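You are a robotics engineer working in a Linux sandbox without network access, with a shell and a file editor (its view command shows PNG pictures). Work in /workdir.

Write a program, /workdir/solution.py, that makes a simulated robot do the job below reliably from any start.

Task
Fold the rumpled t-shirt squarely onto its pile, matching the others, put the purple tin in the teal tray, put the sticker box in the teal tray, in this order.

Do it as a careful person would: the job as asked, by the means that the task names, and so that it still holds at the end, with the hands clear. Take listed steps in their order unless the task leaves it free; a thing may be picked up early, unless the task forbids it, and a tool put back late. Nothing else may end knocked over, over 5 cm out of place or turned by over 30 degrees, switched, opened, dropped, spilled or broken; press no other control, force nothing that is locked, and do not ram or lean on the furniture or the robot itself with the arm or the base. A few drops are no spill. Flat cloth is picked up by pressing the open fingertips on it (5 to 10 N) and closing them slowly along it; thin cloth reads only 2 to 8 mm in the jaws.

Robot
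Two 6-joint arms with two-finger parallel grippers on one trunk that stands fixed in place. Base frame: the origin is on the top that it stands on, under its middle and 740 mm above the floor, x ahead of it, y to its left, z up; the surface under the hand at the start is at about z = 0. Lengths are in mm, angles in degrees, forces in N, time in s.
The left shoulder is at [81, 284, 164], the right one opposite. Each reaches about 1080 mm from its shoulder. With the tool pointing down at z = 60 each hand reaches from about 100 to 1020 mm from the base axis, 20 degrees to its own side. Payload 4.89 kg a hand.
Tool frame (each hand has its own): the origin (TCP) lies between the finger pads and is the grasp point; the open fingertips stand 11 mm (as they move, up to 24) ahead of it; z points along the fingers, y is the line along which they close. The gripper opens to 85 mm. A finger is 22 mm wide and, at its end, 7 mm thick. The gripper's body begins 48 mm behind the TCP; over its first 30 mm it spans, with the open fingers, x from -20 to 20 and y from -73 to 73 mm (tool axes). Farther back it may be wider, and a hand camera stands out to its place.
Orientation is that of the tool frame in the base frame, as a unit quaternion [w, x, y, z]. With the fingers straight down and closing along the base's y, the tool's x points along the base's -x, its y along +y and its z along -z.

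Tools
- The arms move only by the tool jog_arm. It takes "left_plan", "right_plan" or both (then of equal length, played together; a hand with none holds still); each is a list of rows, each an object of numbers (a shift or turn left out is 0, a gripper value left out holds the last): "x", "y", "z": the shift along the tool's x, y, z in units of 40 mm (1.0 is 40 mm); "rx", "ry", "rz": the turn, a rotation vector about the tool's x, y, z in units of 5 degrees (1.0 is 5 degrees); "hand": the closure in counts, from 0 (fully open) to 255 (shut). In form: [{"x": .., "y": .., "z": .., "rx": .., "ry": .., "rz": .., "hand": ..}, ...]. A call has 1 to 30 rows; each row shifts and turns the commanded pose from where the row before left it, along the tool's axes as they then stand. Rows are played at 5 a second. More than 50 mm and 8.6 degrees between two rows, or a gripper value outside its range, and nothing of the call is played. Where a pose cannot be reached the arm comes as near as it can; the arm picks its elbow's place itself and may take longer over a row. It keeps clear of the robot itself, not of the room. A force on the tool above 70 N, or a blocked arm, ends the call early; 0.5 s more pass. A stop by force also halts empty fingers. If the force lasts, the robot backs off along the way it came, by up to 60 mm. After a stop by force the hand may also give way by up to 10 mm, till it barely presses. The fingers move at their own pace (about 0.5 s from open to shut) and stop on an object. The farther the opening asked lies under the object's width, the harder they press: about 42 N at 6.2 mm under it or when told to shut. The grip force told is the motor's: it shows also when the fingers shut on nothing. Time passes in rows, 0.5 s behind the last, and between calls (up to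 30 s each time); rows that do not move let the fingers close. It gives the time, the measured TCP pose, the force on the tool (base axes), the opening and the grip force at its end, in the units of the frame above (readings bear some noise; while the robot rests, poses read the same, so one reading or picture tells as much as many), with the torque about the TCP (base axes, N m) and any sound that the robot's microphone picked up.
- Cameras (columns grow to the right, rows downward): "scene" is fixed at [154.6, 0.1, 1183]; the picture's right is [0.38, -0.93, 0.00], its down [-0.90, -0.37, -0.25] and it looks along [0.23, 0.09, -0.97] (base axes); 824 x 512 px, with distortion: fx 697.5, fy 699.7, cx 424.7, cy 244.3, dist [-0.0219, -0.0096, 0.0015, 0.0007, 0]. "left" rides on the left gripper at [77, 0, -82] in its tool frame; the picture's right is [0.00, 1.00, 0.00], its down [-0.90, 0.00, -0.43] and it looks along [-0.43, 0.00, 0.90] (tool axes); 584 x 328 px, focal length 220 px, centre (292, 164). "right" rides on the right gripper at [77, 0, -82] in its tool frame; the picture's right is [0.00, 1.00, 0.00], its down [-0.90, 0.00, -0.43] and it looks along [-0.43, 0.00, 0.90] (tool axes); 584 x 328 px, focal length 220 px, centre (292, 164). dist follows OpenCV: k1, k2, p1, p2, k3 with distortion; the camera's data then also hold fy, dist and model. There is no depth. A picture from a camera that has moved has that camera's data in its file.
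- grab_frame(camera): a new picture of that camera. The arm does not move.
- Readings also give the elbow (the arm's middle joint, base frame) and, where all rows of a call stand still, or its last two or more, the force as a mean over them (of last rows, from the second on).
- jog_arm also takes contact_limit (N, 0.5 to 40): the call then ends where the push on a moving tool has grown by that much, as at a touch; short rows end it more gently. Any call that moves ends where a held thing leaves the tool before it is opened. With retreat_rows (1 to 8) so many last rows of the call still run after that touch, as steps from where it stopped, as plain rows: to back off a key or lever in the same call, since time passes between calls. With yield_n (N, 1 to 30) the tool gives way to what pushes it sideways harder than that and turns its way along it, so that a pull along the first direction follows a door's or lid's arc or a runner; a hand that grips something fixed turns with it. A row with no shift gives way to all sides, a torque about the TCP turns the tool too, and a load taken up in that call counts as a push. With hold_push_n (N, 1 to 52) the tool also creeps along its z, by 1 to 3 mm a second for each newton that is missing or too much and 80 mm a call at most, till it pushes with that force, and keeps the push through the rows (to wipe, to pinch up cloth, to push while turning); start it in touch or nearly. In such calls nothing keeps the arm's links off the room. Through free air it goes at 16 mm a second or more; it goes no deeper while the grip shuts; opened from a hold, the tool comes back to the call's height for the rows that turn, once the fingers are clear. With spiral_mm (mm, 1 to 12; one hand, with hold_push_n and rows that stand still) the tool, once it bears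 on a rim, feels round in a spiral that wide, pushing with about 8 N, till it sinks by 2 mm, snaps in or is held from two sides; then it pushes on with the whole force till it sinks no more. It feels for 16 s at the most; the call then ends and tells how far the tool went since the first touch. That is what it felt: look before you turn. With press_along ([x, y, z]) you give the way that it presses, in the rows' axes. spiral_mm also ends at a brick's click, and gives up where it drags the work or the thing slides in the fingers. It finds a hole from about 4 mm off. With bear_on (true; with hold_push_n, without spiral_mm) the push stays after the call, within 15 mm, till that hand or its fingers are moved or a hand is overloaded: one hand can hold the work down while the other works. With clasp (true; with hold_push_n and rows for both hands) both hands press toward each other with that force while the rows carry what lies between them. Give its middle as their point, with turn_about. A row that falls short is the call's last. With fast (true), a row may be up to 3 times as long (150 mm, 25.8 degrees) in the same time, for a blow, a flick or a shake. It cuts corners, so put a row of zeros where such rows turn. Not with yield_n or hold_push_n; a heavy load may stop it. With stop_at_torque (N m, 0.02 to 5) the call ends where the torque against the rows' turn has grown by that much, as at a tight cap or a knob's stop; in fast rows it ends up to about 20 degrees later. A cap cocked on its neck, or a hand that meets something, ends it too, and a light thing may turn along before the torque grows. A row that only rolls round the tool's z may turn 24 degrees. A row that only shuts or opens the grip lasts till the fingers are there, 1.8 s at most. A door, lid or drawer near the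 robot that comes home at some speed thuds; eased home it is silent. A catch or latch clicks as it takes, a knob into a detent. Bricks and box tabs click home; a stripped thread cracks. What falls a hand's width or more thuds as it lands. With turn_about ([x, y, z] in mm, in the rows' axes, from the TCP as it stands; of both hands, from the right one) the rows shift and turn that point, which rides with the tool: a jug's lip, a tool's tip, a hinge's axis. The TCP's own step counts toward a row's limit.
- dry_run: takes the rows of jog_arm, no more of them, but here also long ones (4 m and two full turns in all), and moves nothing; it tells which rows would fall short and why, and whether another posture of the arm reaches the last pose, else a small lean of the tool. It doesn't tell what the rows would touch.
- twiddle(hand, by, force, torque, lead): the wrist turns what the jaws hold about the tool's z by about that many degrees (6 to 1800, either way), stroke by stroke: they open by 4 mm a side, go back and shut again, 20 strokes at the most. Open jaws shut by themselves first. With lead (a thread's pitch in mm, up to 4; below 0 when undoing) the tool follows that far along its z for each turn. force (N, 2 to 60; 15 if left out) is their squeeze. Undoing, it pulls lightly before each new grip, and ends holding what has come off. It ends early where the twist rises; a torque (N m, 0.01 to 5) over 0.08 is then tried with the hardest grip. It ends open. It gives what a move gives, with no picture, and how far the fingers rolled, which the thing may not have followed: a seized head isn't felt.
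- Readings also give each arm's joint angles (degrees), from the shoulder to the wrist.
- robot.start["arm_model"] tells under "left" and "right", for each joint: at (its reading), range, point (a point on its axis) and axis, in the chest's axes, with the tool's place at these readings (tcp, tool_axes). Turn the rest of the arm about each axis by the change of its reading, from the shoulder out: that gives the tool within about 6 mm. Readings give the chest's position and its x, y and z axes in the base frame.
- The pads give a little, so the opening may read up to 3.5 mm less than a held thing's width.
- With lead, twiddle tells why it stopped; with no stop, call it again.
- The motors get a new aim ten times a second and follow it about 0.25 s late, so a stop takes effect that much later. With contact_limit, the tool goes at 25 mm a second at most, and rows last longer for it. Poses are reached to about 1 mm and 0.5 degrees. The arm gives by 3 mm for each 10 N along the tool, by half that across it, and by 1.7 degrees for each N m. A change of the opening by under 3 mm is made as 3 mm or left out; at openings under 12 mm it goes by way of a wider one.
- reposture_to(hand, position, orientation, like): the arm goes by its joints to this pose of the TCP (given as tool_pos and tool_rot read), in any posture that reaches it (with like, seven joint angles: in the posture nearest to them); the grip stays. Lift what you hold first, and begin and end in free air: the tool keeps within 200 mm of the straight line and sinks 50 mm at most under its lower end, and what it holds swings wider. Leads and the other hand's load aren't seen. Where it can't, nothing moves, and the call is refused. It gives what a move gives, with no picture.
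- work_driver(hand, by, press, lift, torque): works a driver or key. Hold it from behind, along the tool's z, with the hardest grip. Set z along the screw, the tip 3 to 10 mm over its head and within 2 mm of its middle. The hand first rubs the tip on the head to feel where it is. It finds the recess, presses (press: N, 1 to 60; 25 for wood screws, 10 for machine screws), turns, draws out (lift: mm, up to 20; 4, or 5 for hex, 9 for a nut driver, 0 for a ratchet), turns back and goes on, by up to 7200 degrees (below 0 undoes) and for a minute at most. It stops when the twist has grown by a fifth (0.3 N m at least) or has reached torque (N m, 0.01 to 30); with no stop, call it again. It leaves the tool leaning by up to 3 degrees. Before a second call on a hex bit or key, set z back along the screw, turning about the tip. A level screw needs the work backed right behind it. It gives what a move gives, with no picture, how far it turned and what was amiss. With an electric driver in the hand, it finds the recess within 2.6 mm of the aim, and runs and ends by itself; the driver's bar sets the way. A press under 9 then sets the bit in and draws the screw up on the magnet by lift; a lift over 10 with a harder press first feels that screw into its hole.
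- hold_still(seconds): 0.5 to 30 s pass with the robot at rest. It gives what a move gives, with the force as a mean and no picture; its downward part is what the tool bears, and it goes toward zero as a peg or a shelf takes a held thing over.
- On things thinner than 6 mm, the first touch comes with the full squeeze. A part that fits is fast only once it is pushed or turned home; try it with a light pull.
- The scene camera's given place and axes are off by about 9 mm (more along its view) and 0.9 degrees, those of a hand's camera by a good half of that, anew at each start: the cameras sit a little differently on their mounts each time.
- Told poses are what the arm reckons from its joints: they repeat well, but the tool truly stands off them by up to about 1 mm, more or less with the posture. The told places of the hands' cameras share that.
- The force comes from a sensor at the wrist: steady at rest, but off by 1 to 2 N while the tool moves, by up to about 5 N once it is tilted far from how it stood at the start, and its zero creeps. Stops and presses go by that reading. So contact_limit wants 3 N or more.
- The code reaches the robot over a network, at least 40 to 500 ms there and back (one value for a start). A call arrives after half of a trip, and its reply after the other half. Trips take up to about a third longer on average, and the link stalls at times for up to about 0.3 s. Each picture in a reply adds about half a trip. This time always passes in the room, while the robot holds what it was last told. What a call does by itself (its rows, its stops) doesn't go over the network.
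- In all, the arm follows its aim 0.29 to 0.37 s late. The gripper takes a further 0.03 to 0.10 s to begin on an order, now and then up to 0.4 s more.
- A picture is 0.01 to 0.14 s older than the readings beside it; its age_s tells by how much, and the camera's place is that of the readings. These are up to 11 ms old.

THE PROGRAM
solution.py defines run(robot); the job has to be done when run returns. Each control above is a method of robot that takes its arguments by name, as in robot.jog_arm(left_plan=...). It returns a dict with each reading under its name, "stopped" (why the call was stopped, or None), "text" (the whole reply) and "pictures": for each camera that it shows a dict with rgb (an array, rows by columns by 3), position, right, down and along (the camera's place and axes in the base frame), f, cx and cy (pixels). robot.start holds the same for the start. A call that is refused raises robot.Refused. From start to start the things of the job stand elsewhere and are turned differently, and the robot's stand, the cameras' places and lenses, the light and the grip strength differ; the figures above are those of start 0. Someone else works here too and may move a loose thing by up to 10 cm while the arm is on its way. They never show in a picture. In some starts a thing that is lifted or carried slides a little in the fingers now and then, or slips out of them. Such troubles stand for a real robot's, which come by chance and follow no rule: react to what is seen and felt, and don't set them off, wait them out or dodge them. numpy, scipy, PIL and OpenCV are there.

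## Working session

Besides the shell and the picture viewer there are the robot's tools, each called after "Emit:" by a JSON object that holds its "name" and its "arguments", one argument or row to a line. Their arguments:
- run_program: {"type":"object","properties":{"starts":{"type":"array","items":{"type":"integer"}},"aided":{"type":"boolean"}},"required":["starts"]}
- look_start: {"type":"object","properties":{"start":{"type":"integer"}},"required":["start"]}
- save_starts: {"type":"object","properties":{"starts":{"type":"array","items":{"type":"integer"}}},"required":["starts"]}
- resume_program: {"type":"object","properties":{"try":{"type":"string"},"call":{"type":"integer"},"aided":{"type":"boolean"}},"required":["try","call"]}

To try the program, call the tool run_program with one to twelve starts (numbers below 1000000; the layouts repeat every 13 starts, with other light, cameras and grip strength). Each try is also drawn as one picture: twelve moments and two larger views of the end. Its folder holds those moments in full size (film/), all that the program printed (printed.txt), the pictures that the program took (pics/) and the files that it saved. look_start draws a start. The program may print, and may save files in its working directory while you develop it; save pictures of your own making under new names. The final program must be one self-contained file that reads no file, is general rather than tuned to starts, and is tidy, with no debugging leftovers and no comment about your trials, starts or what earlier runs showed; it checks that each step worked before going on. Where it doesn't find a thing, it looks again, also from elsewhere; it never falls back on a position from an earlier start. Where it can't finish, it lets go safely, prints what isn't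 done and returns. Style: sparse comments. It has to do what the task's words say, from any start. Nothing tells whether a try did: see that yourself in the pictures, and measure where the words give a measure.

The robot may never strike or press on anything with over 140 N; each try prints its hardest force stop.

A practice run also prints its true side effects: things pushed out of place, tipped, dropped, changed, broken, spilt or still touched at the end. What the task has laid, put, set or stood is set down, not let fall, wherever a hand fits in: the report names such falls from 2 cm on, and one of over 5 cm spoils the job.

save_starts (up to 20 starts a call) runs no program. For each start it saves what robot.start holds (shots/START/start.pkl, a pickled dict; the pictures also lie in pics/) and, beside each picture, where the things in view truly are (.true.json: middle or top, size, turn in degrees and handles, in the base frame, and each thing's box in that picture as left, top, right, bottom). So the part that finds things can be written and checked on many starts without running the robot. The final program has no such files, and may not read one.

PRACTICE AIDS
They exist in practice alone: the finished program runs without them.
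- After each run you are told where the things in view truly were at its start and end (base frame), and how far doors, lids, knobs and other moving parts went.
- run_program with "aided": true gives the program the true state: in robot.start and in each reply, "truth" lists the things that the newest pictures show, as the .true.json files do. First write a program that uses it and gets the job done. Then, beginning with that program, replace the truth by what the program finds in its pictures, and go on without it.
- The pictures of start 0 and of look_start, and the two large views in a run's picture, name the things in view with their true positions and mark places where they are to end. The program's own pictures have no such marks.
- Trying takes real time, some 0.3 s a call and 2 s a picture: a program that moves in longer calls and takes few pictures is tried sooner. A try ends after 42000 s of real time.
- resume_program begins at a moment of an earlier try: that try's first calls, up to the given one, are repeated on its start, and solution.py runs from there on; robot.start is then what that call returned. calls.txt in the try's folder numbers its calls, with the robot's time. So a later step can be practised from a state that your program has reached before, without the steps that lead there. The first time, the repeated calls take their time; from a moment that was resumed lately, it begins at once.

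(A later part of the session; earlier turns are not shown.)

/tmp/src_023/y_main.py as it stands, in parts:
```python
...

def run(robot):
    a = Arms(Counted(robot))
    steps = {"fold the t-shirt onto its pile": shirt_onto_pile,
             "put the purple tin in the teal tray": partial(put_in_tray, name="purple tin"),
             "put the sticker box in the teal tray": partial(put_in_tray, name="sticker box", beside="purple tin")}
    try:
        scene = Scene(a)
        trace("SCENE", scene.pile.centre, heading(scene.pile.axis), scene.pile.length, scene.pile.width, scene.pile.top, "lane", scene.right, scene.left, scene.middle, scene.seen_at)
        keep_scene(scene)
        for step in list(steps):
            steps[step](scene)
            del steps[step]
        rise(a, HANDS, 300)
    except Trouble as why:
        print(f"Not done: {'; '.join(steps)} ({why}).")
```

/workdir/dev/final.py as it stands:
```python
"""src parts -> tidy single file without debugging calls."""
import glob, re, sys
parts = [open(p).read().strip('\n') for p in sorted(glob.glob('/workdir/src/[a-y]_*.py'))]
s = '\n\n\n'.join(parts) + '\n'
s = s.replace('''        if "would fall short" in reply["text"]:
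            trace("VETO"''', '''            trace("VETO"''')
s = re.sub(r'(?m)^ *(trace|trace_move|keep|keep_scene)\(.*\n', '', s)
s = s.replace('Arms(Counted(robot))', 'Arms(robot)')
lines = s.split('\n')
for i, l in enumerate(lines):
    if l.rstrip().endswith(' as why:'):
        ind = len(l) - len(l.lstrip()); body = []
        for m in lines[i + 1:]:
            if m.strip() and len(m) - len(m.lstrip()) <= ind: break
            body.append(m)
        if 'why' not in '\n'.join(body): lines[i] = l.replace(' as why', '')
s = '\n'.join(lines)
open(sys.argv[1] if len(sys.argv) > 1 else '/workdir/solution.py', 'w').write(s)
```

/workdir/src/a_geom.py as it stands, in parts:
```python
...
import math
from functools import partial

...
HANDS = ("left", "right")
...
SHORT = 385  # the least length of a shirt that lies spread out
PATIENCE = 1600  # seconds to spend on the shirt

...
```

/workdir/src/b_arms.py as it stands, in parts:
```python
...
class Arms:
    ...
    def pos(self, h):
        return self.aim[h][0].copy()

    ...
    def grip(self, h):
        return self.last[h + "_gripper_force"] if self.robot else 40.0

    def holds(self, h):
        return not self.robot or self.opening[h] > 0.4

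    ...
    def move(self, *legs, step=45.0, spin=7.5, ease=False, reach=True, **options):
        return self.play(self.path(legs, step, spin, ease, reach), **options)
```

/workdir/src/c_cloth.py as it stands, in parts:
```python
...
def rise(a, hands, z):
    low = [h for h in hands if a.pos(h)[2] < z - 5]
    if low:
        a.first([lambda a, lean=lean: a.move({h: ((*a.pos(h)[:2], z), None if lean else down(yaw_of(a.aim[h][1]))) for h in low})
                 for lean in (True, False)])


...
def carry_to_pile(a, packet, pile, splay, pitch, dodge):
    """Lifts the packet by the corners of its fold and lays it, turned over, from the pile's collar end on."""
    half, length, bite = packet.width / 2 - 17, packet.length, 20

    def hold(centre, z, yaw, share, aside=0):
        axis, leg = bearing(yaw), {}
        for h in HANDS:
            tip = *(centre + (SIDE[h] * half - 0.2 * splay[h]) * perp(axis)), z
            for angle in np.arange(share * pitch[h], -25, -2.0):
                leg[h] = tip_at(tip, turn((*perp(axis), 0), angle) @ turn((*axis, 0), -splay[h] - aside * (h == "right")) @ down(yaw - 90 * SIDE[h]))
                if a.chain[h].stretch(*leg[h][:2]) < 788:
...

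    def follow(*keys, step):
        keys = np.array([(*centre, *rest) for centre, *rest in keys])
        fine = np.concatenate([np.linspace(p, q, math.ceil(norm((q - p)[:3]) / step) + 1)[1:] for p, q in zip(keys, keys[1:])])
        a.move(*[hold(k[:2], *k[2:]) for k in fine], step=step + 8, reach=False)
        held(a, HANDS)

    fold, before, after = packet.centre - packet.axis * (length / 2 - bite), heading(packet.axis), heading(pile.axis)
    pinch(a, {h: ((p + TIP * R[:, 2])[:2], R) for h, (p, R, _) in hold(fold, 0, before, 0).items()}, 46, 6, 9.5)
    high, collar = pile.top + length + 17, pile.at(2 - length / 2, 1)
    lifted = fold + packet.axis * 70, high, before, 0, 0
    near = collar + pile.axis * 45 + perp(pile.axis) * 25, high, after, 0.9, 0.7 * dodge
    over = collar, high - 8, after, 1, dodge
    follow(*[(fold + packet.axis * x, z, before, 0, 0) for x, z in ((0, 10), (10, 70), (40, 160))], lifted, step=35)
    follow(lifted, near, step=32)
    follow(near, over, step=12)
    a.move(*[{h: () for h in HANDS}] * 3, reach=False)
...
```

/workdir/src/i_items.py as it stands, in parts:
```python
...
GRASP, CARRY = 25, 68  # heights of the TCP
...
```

```bash
cd /workdir && cat src/g_unfold.py src/h_fold.py
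```

```text
def both_ways(p, q):
    """The two ways to give two places to the hands, the uncrossed one first."""
    return sorted([dict(left=p, right=q), dict(left=q, right=p)], key=lambda grips: grips["right"][1] - grips["left"][1])


def hands_for(p):
    return HANDS if p[1] > 0 else HANDS[::-1]


def ways_across(scene, height, overshoots):
    for overshoot, way, run in itertools.product(overshoots, (-1, 1) if scene.middle >= 0 else (1, -1), (height, height - 70)):
        end = np.clip(scene.middle + way * overshoot, scene.right + 50, scene.left - 50)
        start = np.clip(end - way * run, scene.right + 25, scene.left - 25)
        if abs(end - start) > 240:
            yield from ((vec(420, start), vec(420, end), after) for after in (180, 0)[::-way])


def ways_along(scene):
    return [(vec(scene.far - start, scene.middle + aside), vec(end, scene.middle + aside), 90) for aside in (0, -30) for start, end in ((30, 240), (70, 280))]


def drag_heap(scene, shirt):
    """Takes the heap by its topmost fold and draws it out towards the robot."""
    start, end = vec(580, scene.middle), vec(280, scene.middle)

    def drag(a, h):
        travel(a, {h: (vec(*shirt.centre, 190), down(), 50)})
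        for z in (75, 55, 38):
            a.move({h: ((*shirt.centre, z), None, 50)})
            a.move({h: (None, None, 0)})
            if a.holds(h):
                return trail(a, [h], start, end, 320)
        raise Trouble("no cloth in the fingers")

    scene.a.first([partial(drag, h=h) for h in hands_for(shirt.centre)])
    return [end]


def hang_out(a, scene, h):
    """Hangs the shirt from one hand and trails it out, so that its lowest point lies farthest."""
    park(a, OTHER[h])
    trail(a, [h], vec(scene.far - 70, scene.middle), vec(195, scene.middle), 560)
    return [a.pos(h)[:2]]


def drag_by(scene, grips, z=0.0):
    def drag(a, h, grip):
        pinch(a, {h: (grip, down())}, z=z)
        return hang_out(a, scene, h)

    return scene.a.first([partial(drag, h=h, grip=grip) for grip in grips for h in hands_for(grip)])


def drag_by_tip(scene, shirt, tip):
    return drag_by(scene, [shirt.inside(tip, depth) for depth in (19, 45, 70, 110)])


def drag_off_pile(scene, misses):
    grips = [scene.pile.at(x, y) for x, y in ((85, 60), (30, 30), (60, -30), (-20, 0))]
    return drag_by(scene, grips[misses % len(grips):], scene.pile.top + 14)


def lay_pair(scene, shirt, tips):
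    """Stretches the shirt between two of its tips and lays it out; returns where these now lie."""
    ways = [(way, 400, 480) for way in ways_across(scene, 400, (170, 110))] + [(way, 490, 340) for way in ways_along(scene)]
    return scene.a.first([partial(lay_by_two, grips=grips, way=way, height=height, span=span)
                          for depth in (19, 45) for way, height, span in ways
                          for grips in both_ways(*(shirt.inside(tip, depth) for tip in tips))])


def lay_by_hem(scene, shirt, hem):
    """Lays the shirt face down with its hem towards the robot, or else sideways for a change of hands."""
    u = unit(hem[1] - hem[0])
    p, q = (shirt.edge_near(corner - 20 * perp(u), perp(u)) - 12 * perp(u) for corner in (hem[0] + 18 * u, hem[1] - 18 * u))
    grips = dict(left=p, right=q) if shirt.face_up(hem) else dict(left=q, right=p)
    ways = [(grips, (vec(scene.far, scene.middle + aside), vec(250, scene.middle + aside), 90)) for aside in (0, -15, 15)]
    ways += [(grips, way) for way in ways_across(scene, 480, (110, 50)) for grips in both_ways(p, q)]
    return scene.a.first([partial(lay_by_two, grips=grips, way=way, height=505, span=298, gap=28) for grips, way in ways])


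def next_pair(shirt, ends):
    """The tip that trailed farthest behind the hands, with the more pointed of the ends that they held."""
    way = shirt.away_from(ends)
    tip, end = shirt.tip(way), min(map(shirt.end_near, ends), key=lambda end: len(shirt.around(end, 60)))
    return [tip, end] if (tip - ends[0]) @ way > 130 else None


def unfold(scene, stage, ends):
    """Works the shirt into lying flat and face down; returns it with the frame of its body."""
    pairs, hems, near_misses, stuck = 0, 0, 0, 0
    for attempt in itertools.takewhile(lambda _: scene.a.last["clock"] < PATIENCE, itertools.count()):
        try:
            shirt = stage != "piled" and scene.shirt()
            hem = shirt and stuck < 2 and stage != "folded" and shirt.hem()
            trace("STAGE", attempt, stage, "area", shirt and shirt.area, "hem", hem and [ii(p) for p in hem], "up", hem and shirt.face_up(hem), "L", hem and round(shirt.depths(hem).max()))
            tucked = stage == "hemmed" and hem and norm(hem[1] - hem[0]) < 285
            if hem and not shirt.face_up(hem) and shirt.away_from(hem)[0] > 0.97 and norm((hem[0] + hem[1]) / 2 - (240, scene.middle)) < 50:
                body = shirt.spread(hem, min(near_misses / 2, 1))
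                if body:
                    return shirt, body
                near_misses += 1
                tucked = tucked or stage == "hemmed" and shirt.depths(hem).max() < SHORT + 5
            pair = shirt and stage == "laid" and pairs < 4 and next_pair(shirt, ends)
            if not shirt:
                stage, ends = "drawn", drag_off_pile(scene, stuck)
            elif hem and hems < 4 and not tucked:
                stage, ends, hems = "hemmed", lay_by_hem(scene, shirt, hem), hems + 1
            elif stage == "hemmed":
                stage, ends, hems = "laid", lay_pair(scene, shirt, shirt.sleeves(ends)), 0
            elif pair:
                stage, ends, pairs = "laid", lay_pair(scene, shirt, pair), pairs + 1
            elif stage == "hung":
                stage, ends, pairs = "laid", lay_pair(scene, shirt, [shirt.end_near(ends[0]), shirt.farthest(ends[0])]), 0
            elif stage == "drawn":
                stage, ends, hems = "hung", drag_by_tip(scene, shirt, shirt.farthest(ends[0])), 0
            elif stage == "heap" and shirt.area < 33000 and not stuck:
                stage, ends = "drawn", drag_heap(scene, shirt)
            else:
                stage, ends = "drawn", drag_by_tip(scene, shirt, shirt.tip(bearing(137 * attempt)))
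            stuck = 0
        except Trouble as why:
            trace("TROUBLE", why)
            stuck += 1
            stage, ends = let_go(scene) or ((stage, ends) if stuck == 1 and ends else ("heap", []))
            if stuck > 5:
                raise
    raise Trouble("the shirt would not lie flat")


def let_go(scene):
    """Lays down in the free lane whatever cloth is still held; then tells the stage reached and where the hands let go."""
    a = scene.a
    hands = [h for h in HANDS if 0.4 < a.opening[h] < 18]
    if not hands:
        return rise(a, HANDS, 150)
    centre = np.mean([a.pos(h) for h in hands], 0)
    ways = [[vec(0, 0, max(330 - centre[2], 0)), vec(470, scene.middle, 330) - centre, vec(400, scene.middle, 40) - centre],
            [vec(0, 0, 45 + a.height(centre[None, :2])[0] - centre[2])], [np.zeros(3)]]

    def set_down(a, shifts):
        for h in HANDS:
            if h not in hands:
                park(a, h)
        a.move(*[{h: (a.pos(h) + shift,) for h in hands} for shift in shifts])
        release(a, hands, 40)
        return "heap", []

    hang = [lambda a: ("hung", hang_out(a, scene, hands[0]))] if len(hands) == 1 and centre[2] > 200 else []
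    try:
        return a.first(hang + [partial(set_down, shifts=shifts) for shifts in ways])
    except Trouble:
        a.move({h: (None, None, 40) for h in hands})
        return "heap", []
def overhang(scene, view, body, side):
    """How far out from the body's middle line the cloth lies beside the chest."""
    keep("edge", [view])
    for part in scene.loose_cloth(shares([view], 10)[0]):
        local = body.local(GRID[part])
        return (side * local[np.abs(local[:, 0] - body.length + 105) < 65, 1]).max(initial=0)
    raise Trouble("the shirt was not found")


def fold_side(scene, shirt, body, side):
    """Folds one side with its sleeve onto the back, a little farther at the hem so that this end stays hidden later."""
    local = body.local(shirt.points) * (1, side)
    edge = local[local[:, 0] < 45, 1].max()
    sleeve = local[np.abs(local[:, 0] - body.length + 98) < 12, 1].max()
    corner = local[local[:, 1] > edge - 35, 0].min() + 15, edge - 8
    near, far = HANDS[::side]
    half, inward = scene.pile.width / 2 - 6, vec(*-side * perp(body.axis), 0)
    by_shoulder = norm(body.at(corner[0], side * corner[1]) - scene.a.chain[near].base[:2]) < 232
    yaw = {near: -60 * side if by_shoulder else 0, far: 0}  # keeps the hand's camera off the shoulder

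    def turn_in(a, out, lean, wide):
        starts = {near: (*corner, half - 6), far: (body.length - 98, min(sleeve - 13, out), half)}
        fold_over(a, {h: (body.at(x, side * y), body.at(x, side * (2 * line + 11 - y)), yaw[h]) for h, (x, y, line) in starts.items()}, lean)
        release(a, [near])
        a.move({near: (vec(*body.at(body.length - 140, side * (half + wide)), 330), down(-90 * side), 85)})
        for _ in range(3 if a.robot else 0):
            excess = overhang(scene, scene.view(near), body, side) - half
            trace("EXCESS", side, round(excess, 1), "sleeve", round(sleeve), "out", out, "lean", lean)
            goal = a.pos(far) + min(1.8 * excess, 45) * inward
            draw_in = lambda a: a.move({far: (goal + (0, 0, 30),)}, {far: (goal,)}, step=25)
            if excess < 3.5 or not a.holds(far) or not a.can(draw_in):
                break
            draw_in(a)
        release(a, [far])

    limit = sleeve + 7
    for _ in range(3):
        action = scene.a.choose([partial(turn_in, out=out, lean=lean, wide=wide) for out in (225, 205, 185, 165, 150, 135) if out < max(limit, 136)
                                 for lean, wide in ((45, 10), (30, 10), (15, 10), (0, 50))])
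        try:
            return action(scene.a)
        except Missed:
            limit = action.keywords["out"]
    raise Trouble("the side could not be picked up")


def measure(scene, axis):
    """The shirt and the rectangle around it, with its length along the given axis."""
    shirt = scene.shirt()
    if shirt is None:
        raise Trouble("the shirt was not found")
    rect = Rect.along(shirt.points, axis)
    trace("RECT", ii(rect.centre), round(heading(rect.axis), 1), round(rect.length), round(rect.width), round(shirt.area / rect.length / rect.width, 3), rect.edges(shirt.points).round().tolist())
    return shirt, rect


def fold_hem(scene, shirt, strip):
    """Folds the hem up towards the collar."""
    local, moves = strip.local(shirt.points), {}
    line = strip.length / 2 - scene.pile.length - 8
    across = local[local[:, 0] < 50 - strip.length / 2, 1]
    for h in HANDS:
        y = (across.max() + across.min()) / 2 + SIDE[h] * max(np.ptp(across) / 2 - 14, 63)
        x = local[np.abs(local[:, 1] - y) < 10, 0].min() + 9
        moves[h] = strip.at(x, y), strip.at(2 * line - x, y), heading(strip.axis) - 90 * SIDE[h]

    def turn_up(a, lean):
        fold_over(a, moves, lean, z=3, land=22)
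        release(a, HANDS)

    scene.a.first([partial(turn_up, lean=lean) for lean in (45, 35, 25, 10)])


def fold(scene, shirt, body):
    """Folds the flat shirt to the pile's size and returns the packet's rectangle."""
    pile = scene.pile
    fold_side(scene, shirt, body, 1)
    shirt, _ = measure(scene, body.axis)
    fold_side(scene, shirt, body, -1)
    shirt, strip = measure(scene, body.axis)
    along, left, right = strip.edges(shirt.points).T
    strip = Rect.along(shirt.points, unit(strip.axis + np.polyfit(along, (left + right) / 2, 1)[0] * perp(strip.axis)))
    trace("STRIP", round(heading(strip.axis), 1), round(strip.width))
    if strip.width > pile.width + 16 or np.median(left - right) < pile.width - 26 or shirt.area < 0.84 * strip.length * strip.width:
        raise Trouble("the sides are not folded squarely")
    fold_hem(scene, shirt, strip)
    shirt, packet = measure(scene, strip.axis)
    if packet.width > pile.width + 16 or not -18 < packet.length - pile.length < 16 or shirt.area < 0.84 * packet.length * packet.width:
        raise Trouble("the hem is not folded squarely")
    _, left, right = packet.edges(shirt.points)[0]
    return Rect(packet.at(0, (left + right) / 2), packet.axis, packet.length, left - right)


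def stack(scene, packet):
    scene.find_pile(scene.pile.mask())
    styles = [((20, 20), (45, 45), 0), ((26, 20), (60, 45), 7), ((33, 20), (75, 45), 14), ((36, 20), (80, 50), 18)]
    scene.a.first([partial(carry_to_pile, packet=packet, pile=scene.pile, splay=dict(zip(HANDS, splay)), pitch=dict(zip(HANDS, pitch)), dodge=dodge)
                   for splay, pitch, dodge in styles])


def neat_on_pile(scene):
    """Whether the shirt lies face up on the pile, even with its edges and with nothing sticking out."""
    pile = scene.pile
    views = scene.look_at_pile(pile.centre)
    keep("stacked", views)
    parts = blobs(pile_outline(views, pile.mask(80) & scene.table, pile.top + 16), 25000)
    logos = blobs(opened(pile.mask(-15) & (shares(views, pile.top + 22)[0]["cloth"] < 0.4), 3), 2000)
    if not parts or not logos or print_height(views, GRID[grown(logos[0], 10)]) < pile.top + 6:
        return False
    local, aside = pile.local(GRID[parts[0]]), pile.local(GRID[logos[0]].mean(0))[1]
    over = np.array([local.max(0), -local.min(0)]) - vec(pile.length, pile.width) / 2
    rows = np.abs(local[:, 0]) < pile.length / 2 - 25
    bulge = [(side * local[:, 1]).max() - 2 * (side * local[rows & (side * local[:, 1] > 0), 1]).mean() for side in (1, -1)]
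    trace("PILE over [[far, left], [near, right]]", over.round().tolist(), "bulge", ii(bulge), "aside", round(aside), "logo", logos[0].sum() * 4, pile.local(GRID[logos[0]].mean(0)), "top", print_height(views, GRID[grown(logos[0], 10)]) - pile.top)
    return np.abs(over).max() < 19 and np.abs(over.sum(0)).max() < 27 and max(bulge) < 11.5 and abs(aside) < 20
```

```bash
cd /workdir && cat src/i_items.py; cat dev/mk.sh; ls dev; ls runs | tail -30
```

```text
TALL = {"purple tin": 18, "sticker box": 20, "teal tray": 22}
AREA = {"purple tin": 1960, "sticker box": 3150, "teal tray": 16500}
GRASP, CARRY = 25, 68  # heights of the TCP


def spot(scene, view, name):
    """The thing's rectangle where this view shows all of it."""
    top = view.top(TALL[name] * (0.9 if name == "teal tray" else 0.6))
    for part in blobs(closed(opened(top.has[name] & scene.table, 2), 8), 0.3 * AREA[name]):
        hull = filled(GRID[part])
        if 0.75 < hull.sum() * CELL ** 2 / AREA[name] < 1.5 and top.seen[grown(hull, 5)].all():
            rect = Rect.around(hull)
            rect.centre = GRID[hull].mean(0)
            scene.seen_at[name] = rect.centre
            return rect
    return None


def find(scene, name):
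    """Looks straight down on a thing where it was last seen, then over the table."""
    sweep = [(vec(x, y), 400) for y in (scene.right - 150, scene.right + 150) for x in (540, 300)]
    for _ in range(3):
        for place, z in [(scene.seen_at[name], z) for z in (230, 400) if name in scene.seen_at] + sweep:
            pose = {"right": (vec(*(place + (40, 0)), z), down(0, 8, (-1, 0)), 85)}
            if not scene.a.can(partial(travel, goals=pose)):
                continue
            view = scene.look(pose)[0]
            rect = spot(scene, view, name)
            keep(name.split()[-1], [view])
            if rect and norm(rect.centre - view.frame()[0][:2]) < 0.3 * z + 20:
                return rect, view
            if rect:
                break
    raise Trouble(f"the {name} was not found")


def lies_in(thing, tray):
    reach = np.abs(tray.local(GRID[thing.mask(-7)])).max(0)
    return (reach < vec(tray.length, tray.width) / 2 + 3).all()


def plan_grasp(thing, name, view, tray, tried):
    """The turn of the hand that leaves most room for the fingers, and the thing's size between them."""
    clutter = opened(~view.top(10).has["table"], 3) & ~thing.mask(7)
    room = cv2.distanceTransform((~clutter).astype(np.uint8), cv2.DIST_L2, 3) * CELL
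    if name == "purple tin":
        grasps = [(heading(tray.axis) + turned, thing.width, abs(turned) / 90) for turned in range(-90, 90, 15)]
    else:
        grasps = [(heading(thing.axis), thing.width, 0), (heading(thing.axis) + 90, thing.length, 5.5)]

    def score(grasp):
        yaw, size, cost = grasp
        fingers = [thing.centre + s * (size / 2 + 10) * perp(bearing(yaw)) + t * bearing(yaw) for s in (1, -1) for t in (-9, 0, 9)]
        return min(sample(room, np.array(fingers)).min(), 16) - cost - 4 * sum(abs(wrap(yaw - old, 180)) < 20 for old in tried)

    yaw, size, _ = max(grasps, key=score)
    return wrap(yaw - 30, 180) + 30, size


def pick(scene, name, thing, yaw, size):
    """Centres the hand over the thing, takes it gently and lifts it just clear of the tray."""
    a, h = scene.a, "right"
    view = scene.look({h: (vec(*thing.centre, 110), down(yaw), 85)})[0]
    keep("over", [view])
    a.note(a.robot.hold_still(seconds=0.5), [h])
    now = spot(scene, view, name)
    if not now or norm(now.centre - thing.centre) > 8 or name != "purple tin" and abs(wrap(heading(now.axis) - heading(thing.axis), 180)) > 8:
        raise Trouble(f"the {name} has been moved")
    a.move({h: ((*now.centre, 55), None, min(size + 10, 85))})
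    if not a.move({h: ((*now.centre, GRASP),)}, step=10, contact_limit=8):
        raise Trouble(f"the fingers landed on the {name}")
    for gap in np.arange(size + 1, size - 14, -3.1):
        a.move({h: (None, None, gap)})
        if a.grip(h) > 10:
            break
    else:
        raise Trouble(f"the {name} was missed")
    a.move({h: ((*now.centre, CARRY),)}, step=20)


def set_down(scene, name, place, yaw=None):
    """Carries the held thing to a place and lets go of it there, unless it meets something on the way down."""
    a, h = scene.a, "right"
    a.move({h: ((*a.pos(h)[:2], CARRY),)}, {h: ((*place, CARRY), None if yaw is None else down(yaw))}, step=25, spin=5)
    for limit in (4, 6):
        if a.pos(h)[2] > GRASP + 8:
            a.move({h: ((*place, GRASP - 6),)}, step=5, contact_limit=limit)
    if a.pos(h)[2] > GRASP + 13 and yaw is not None:
        raise Trouble(f"the {name} met something over the tray")
    a.move({h: (None, None, min(a.opening[h] + 9, 85))})
    rise(a, [h], 110)
    scene.seen_at[name] = place


def put_in_tray(scene, name, beside=None):
    a, tried, free = scene.a, [], vec(560, scene.middle)
    for _ in range(9):
        try:
            tray, _ = find(scene, "teal tray")
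            other = find(scene, beside)[0] if beside else None
            if other and not lies_in(other, tray):
                put_in_tray(scene, beside)
                continue
            thing, view = find(scene, name)
            trace("ITEM", name, thing.centre, round(heading(thing.axis)), thing.length, thing.width, "tray", tray.centre, round(heading(tray.axis)), tray.length, tray.width)
            if lies_in(thing, tray):
                return
            yaw, size = plan_grasp(thing, name, view, tray, tried)
            tried.append(yaw)
            pick(scene, name, thing, yaw, size)
            if size > thing.width:  # held by its ends it leaves the fingers no room in the tray
                set_down(scene, name, free)
                tried = []
            else:
                along = -np.sign(tray.local(other.centre)[0]) * 37 if other else np.sign(tray.axis[1]) * 45
                set_down(scene, name, tray.at(along, 0), wrap(heading(tray.axis) - yaw, 180) + yaw)
        except Trouble as why:
            trace("TROUBLE", why)
            if a.pos("right")[2] < GRASP + 6:
                a.move({"right": (None, None, min(a.opening["right"] + 9, 85))})
            elif a.grip("right") > 2 and a.opening["right"] > 15:
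                set_down(scene, name, free)
            rise(a, ["right"], 110)
    raise Trouble(f"the {name} would not go in the tray")
cd /workdir; (cat src/[a-y]_*.py dev/dbg.py; for f in "$@"; do cat dev/$f; done) > solution.py; python3 -m py_compile solution.py; date
dbg.py
e1.py
e10.py
e11.py
e12.py
e13.py
e14.py
e15.py
e16.py
e17.py
e2.py
e3.py
e4.py
e5.py
e6.py
e7.py
e8.py
e9.py
exp.py
fake.py
final.py
kcmp.py
kend.py
kin.py
ks.py
kz.py
lg.sh
load.py
looks.pkl
mk.sh
motion.py
see.py
sheet.py
t1.py
t10.py
t11.py
t12.py
t13.py
t14.py
t15.py
t16.py
t17.py
t18.py
t19.py
t2.py
t20.py
t21.py
t22.py
t23.py
t24.py
t25.py
t26.py
t27.py
t28.py
t29.py
t3.py
t30.py
t31.py
t32.py
t33.py
t34.py
t35.py
t36.py
t4.py
t40.py
t41.py
t42.py
t43.py
t44.py
t45.py
t46.py
t5.py
t6.py
t7.py
t8.py
t9.py
022_start126
022_start127
022_start128
023_start130
023_start131
023_start132
023_start133
023_start134
023_start135
023_start136
023_start137
023_start138
023_start139
023_start140
023_start141
024_start0
024_start1
024_start10
024_start12
024_start28
024_start3
024_start32
024_start33
024_start34
024_start35
024_start4
024_start5
025_start137
026_start131
027_start131
```

```bash
cd /workdir && cp -r src /tmp/src_pre028 && sed -i 's/packet.length, 20$/packet.length, 17/; s/\.items()}, 46, 6, 9.5)/.items()}, 41, 6, 9.5)/' src/c_cloth.py && sed -i 's/^PATIENCE = 1600/PATIENCE = 2200/' src/a_geom.py && python3 - <<'E'
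p='/workdir/src/y_main.py'
s=open(p).read()
s=s.replace('''def run(robot):
''','''def stand_clear(a):
    """Lowers what a hand still holds till it touches, lets go of it and takes the hands up."""
    for h in HANDS:
        if a.holds(h) and a.grip(h) > 2:
            with suppress(Trouble):
                a.move({h: ((*a.pos(h)[:2], GRASP - 6),)}, step=10, contact_limit=6)
                a.move({h: (None, None, min(a.opening[h] + 20, 85))})
    with suppress(Trouble):
        rise(a, HANDS, 300)


def run(robot):
''')
s=s.replace('''            del steps[step]
        rise(a, HANDS, 300)
    except Trouble as why:
        print(f"Not done: {'; '.join(steps)} ({why}).")''','''            del steps[step]
    except Trouble as why:
        print(f"Not done: {'; '.join(steps)} ({why}).")
    stand_clear(a)''')
open(p,'w').write(s)
p='/workdir/src/a_geom.py'
s=open(p).read()
s=s.replace('from functools import partial','from contextlib import suppress\nfrom functools import partial')
open(p,'w').write(s)
E
cat src/y_main.py; grep -n "bite = \|41, 6" src/c_cloth.py; grep -h "gripper_force\|grip" runs/023_start141/log.txt | tail -3; tail -12 runs/023_start141/log.txt
```

```text
def shirt_onto_pile(scene):
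    stage, ends = "heap", []
    while True:
        shirt, body = unfold(scene, stage, ends)
        try:
            stack(scene, fold(scene, shirt, body))
            if neat_on_pile(scene):
                break
            if scene.a.last["clock"] > PATIENCE - 200:
                print("Not done: the t-shirt lies on its pile, but not squarely.")
                break
            stage, ends = "piled", []
        except Trouble as why:
            trace("TROUBLE", why)
            stage, ends = let_go(scene) or ("folded", [])
    scene.heights[scene.heights <= LOW] = 0
    scene.heights[scene.pile.mask(10)] = scene.pile.top + 35


def stand_clear(a):
    """Lowers what a hand still holds till it touches, lets go of it and takes the hands up."""
    for h in HANDS:
        if a.holds(h) and a.grip(h) > 2:
            with suppress(Trouble):
                a.move({h: ((*a.pos(h)[:2], GRASP - 6),)}, step=10, contact_limit=6)
                a.move({h: (None, None, min(a.opening[h] + 20, 85))})
    with suppress(Trouble):
        rise(a, HANDS, 300)


def run(robot):
    a = Arms(Counted(robot))
    steps = {"fold the t-shirt onto its pile": shirt_onto_pile,
             "put the purple tin in the teal tray": partial(put_in_tray, name="purple tin"),
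             "put the sticker box in the teal tray": partial(put_in_tray, name="sticker box", beside="purple tin")}
    try:
        scene = Scene(a)
        trace("SCENE", scene.pile.centre, heading(scene.pile.axis), scene.pile.length, scene.pile.width, scene.pile.top, "lane", scene.right, scene.left, scene.middle, scene.seen_at)
        keep_scene(scene)
        for step in list(steps):
            steps[step](scene)
            del steps[step]
    except Trouble as why:
        print(f"Not done: {'; '.join(steps)} ({why}).")
    stand_clear(a)
118:    half, length, bite = packet.width / 2 - 17, packet.length, 17
137:    pinch(a, {h: ((p + TIP * R[:, 2])[:2], R) for h, (p, R, _) in hold(fold, 0, before, 0).items()}, 41, 6, 9.5)
    #251 t=384.1 w=20120 n=10 {'contact_limit': 4} | r [480, -307, 29] e=[0, 1, 10] F=[0.5, -0.1, 0.5] g=45.5/11.2 STOP stopped in row 10 (right hand): the force on the tool changed by as much as was asked; the commanded pose now lies on the row's line, as far along as the tool got 
    #252 t=385.3 w=20122 n=1  | r [480, -307, 28] e=[0, 0, 0] F=[0.3, -0.4, 0.2] g=54.5/0.0  
    #254 t=386.5 w=20123 n=2  | r [478, -307, 110] e=[-1, 0, 0] F=[0.4, -0.5, -0.3] g=54.5/0.0  
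    #257 t=387.8 w=20124 n=1  | r [479, -307, 150] e=[-1, 0, 0] F=[0.5, 0.1, -0.6] g=54.7/0.1  
    #259 t=391.6 w=20128 n=14  | r [516, -270, 230] e=[-1, 1, 0] F=[0.4, -0.7, -0.2] g=85.1/0.2  
KEEP 24 tray call 260 t 391.6 
    #263 t=393.4 w=20130 n=2  | r [516, -225, 230] e=[-1, 1, 0] F=[0.8, -1.0, 0.1] g=85.1/0.1  
KEEP 25 tin call 264 t 393.4 
    #267 t=395.4 w=20132 n=3  | r [518, -307, 230] e=[-1, 0, 0] F=[0.0, -0.1, 0.1] g=85.1/0.1  
KEEP 26 box call 268 t 395.4 
ITEM sticker box [ 479.54689403 -311.88063337] 94 79.96026611328125 48.56330108642578 tray [ 477.47882268 -270.58770041] 94 171.793701171875 101.93001556396484
    #270 t=397.1 w=20134 n=2  | r [518, -307, 301] e=[-1, 0, 1] F=[0.0, -0.1, -0.1] g=85.1/0.2  
```

```bash
cd /workdir && cat dev/dbg.py; ls runs/023_start141 | head -60; tail -5 runs/023_start141/calls.txt; cat dev/kend.py
```

```text
import time, os, pickle
START = int(os.getcwd().split('start')[-1].split('_')[0]) if 'start' in os.getcwd() else 0
LOG = open('log.txt', 'w')
def ii(v): return [int(round(x)) for x in v]
def trace(*a): print(*a, file=LOG, flush=True)
def shirt_truth(r):
    for t in r.get('truth', {}).get('things', []) if isinstance(r.get('truth'), dict) else r.get('truth', []):
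        if 'own_corners' in t: return t
CALLS, LAST = [0], [{}]
def trace_move(a, part, kw):
    r = a.last
    s = f"    #{CALLS[0]} t={r['clock']} w={time.time() % 100000:.0f} n={len(next(iter(part.values())))} {kw or ''} "
    for h in part:
        s += f"| {h[0]} {ii(r[h+'_tool_pos'])} e={ii(np.array(r[h+'_tool_pos']) - part[h][-1][0])} F={r[h+'_contact_force']} g={r[h+'_finger_gap']}/{r[h+'_gripper_force']} "
    if r['stopped']: s += 'STOP ' + r['stopped']
    extra = [l for l in r['text'].split('\n') if not l.startswith(('left_', 'right_', 'chest', 'clock', 'left joints', 'right joints', 'stops so far', 'hardest press')) and l != r['stopped']]
    trace(s, extra or '')
    t = shirt_truth(r)
    if t: trace('          ', [ii(c) for c in t['own_corners']], ii(t['neck']), t['lies_open'], t['top_z'])
class Counted:
    def __init__(self, robot):
        self.robot, self.Refused = robot, robot.Refused
        self.start = dict(robot.start)
        if 'arm_model' not in self.start:
            self.start['arm_model'] = pickle.load(open('/workdir/shots/0/start.pkl', 'rb'))['arm_model']
    def __getattr__(self, name):
        def call(**kw):
            CALLS[0] += 1
            r = getattr(self.robot, name)(**kw)
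            LAST[0] = {**LAST[0], **r}
            return r
        return call
KEPT = [0]
def keep(tag, views):
    KEPT[0] += 1
    pickle.dump([(v.picture, v.hand, v.mount) for v in views], open(f'k{KEPT[0]:02d}_{tag}.pkl', 'wb'))
    trace('KEEP', KEPT[0], tag, 'call', CALLS[0], 't', LAST[0].get('clock'), shirt_truth(LAST[0]) if tag in ('shirt', 'stacked') else '')
def keep_scene(scene):
    pickle.dump({k: vars(v) if k == 'pile' else v for k, v in vars(scene).items() if k != 'a'}, open('scene.pkl', 'wb'))
def load_scene(a, path):
    sc = Scene.__new__(Scene); sc.a = a
    vars(sc).update(pickle.load(open(path, 'rb'))); sc.pile = Rect(**sc.pile)
    a.height = lambda xy: sample(sc.heights, xy)
    return sc
calls.txt
film
film.png
k01_pile.pkl
k02_shirt.pkl
k03_shirt.pkl
k04_shirt.pkl
k05_shirt.pkl
k06_shirt.pkl
k07_edge.pkl
k08_edge.pkl
k09_shirt.pkl
k10_edge.pkl
k11_shirt.pkl
k12_shirt.pkl
k13_pile.pkl
k14_stacked.pkl
k15_tray.pkl
k16_tin.pkl
k17_over.pkl
k18_tray.pkl
k19_tin.pkl
k20_tray.pkl
k21_tin.pkl
k22_box.pkl
k23_over.pkl
k24_tray.pkl
k25_tin.pkl
k26_box.pkl
log.txt
pics
printed.txt
scene.pkl
solution.py
266 394.1 s dry_run
267 395.4 s jog_arm
268 395.6 s grab_frame
269 395.9 s dry_run
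270 397.1 s jog_arm
exec(open('/workdir/dev/ks.py').read().split("if __name__")[0])
run=sys.argv[1]; starts=sys.argv[2].split(','); size=400; T=[]
for s in starts:
    d=f'/workdir/runs/{run}_start{s}'; sc=pickle.load(open(d+'/scene.pkl','rb'))
    fs=sorted(glob.glob(d+'/k*stacked.pkl'))
    if fs: t=tile(fs[-1],sc,size); ImageDraw.Draw(t).text((3,3),s); T.append(t)
W=Image.new('RGB',(size*4,size*((len(T)+3)//4)))
for i,t in enumerate(T): W.paste(t,(i%4*size,i//4*size))
W.save('/workdir/pics/v.png')
```

```bash
cd /workdir && python3 dev/final.py && python3 -m py_compile solution.py && grep -nE "trace|keep\(|ii\(|Counted|truth|open\(|pickle" solution.py; wc -l solution.py; python3 -m pyflakes solution.py 2>/dev/null | head; cp solution.py /workdir/dev/final_028.py; awk 'length > 150' solution.py | wc -l; sed -n '/def robot_can/,/def choose/p' solution.py; md5sum solution.py
```

```text
73:    return math.degrees(math.acos(np.clip((np.trace(R.T @ S) - 1) / 2, -1, 1)))
1279 solution.py
1
    def robot_can(self, track):
        """Asks the robot about the last pose of each rehearsed move and about the tightest ones on the way."""
        poses, room = zip(*sum(track, []))
        ends = set(np.cumsum([len(move) for move in track][:20]) - 1) | {len(poses) - 1}
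        stretches = np.array_split(range(len(poses)), min(30 - len(ends), len(poses)))
        picks = sorted(ends | {min(stretch, key=lambda i: room[i]) for stretch in stretches})
        try:
            reply = self.robot.dry_run(**{h + "_plan": self.rows(h, [poses[i][h] for i in picks]) for h in HANDS})
        except self.robot.Refused:
            return True
        return "would fall short" not in reply["text"]

    def choose(self, actions):
85fa630c6235080f78b4c21f52617177  solution.py
```

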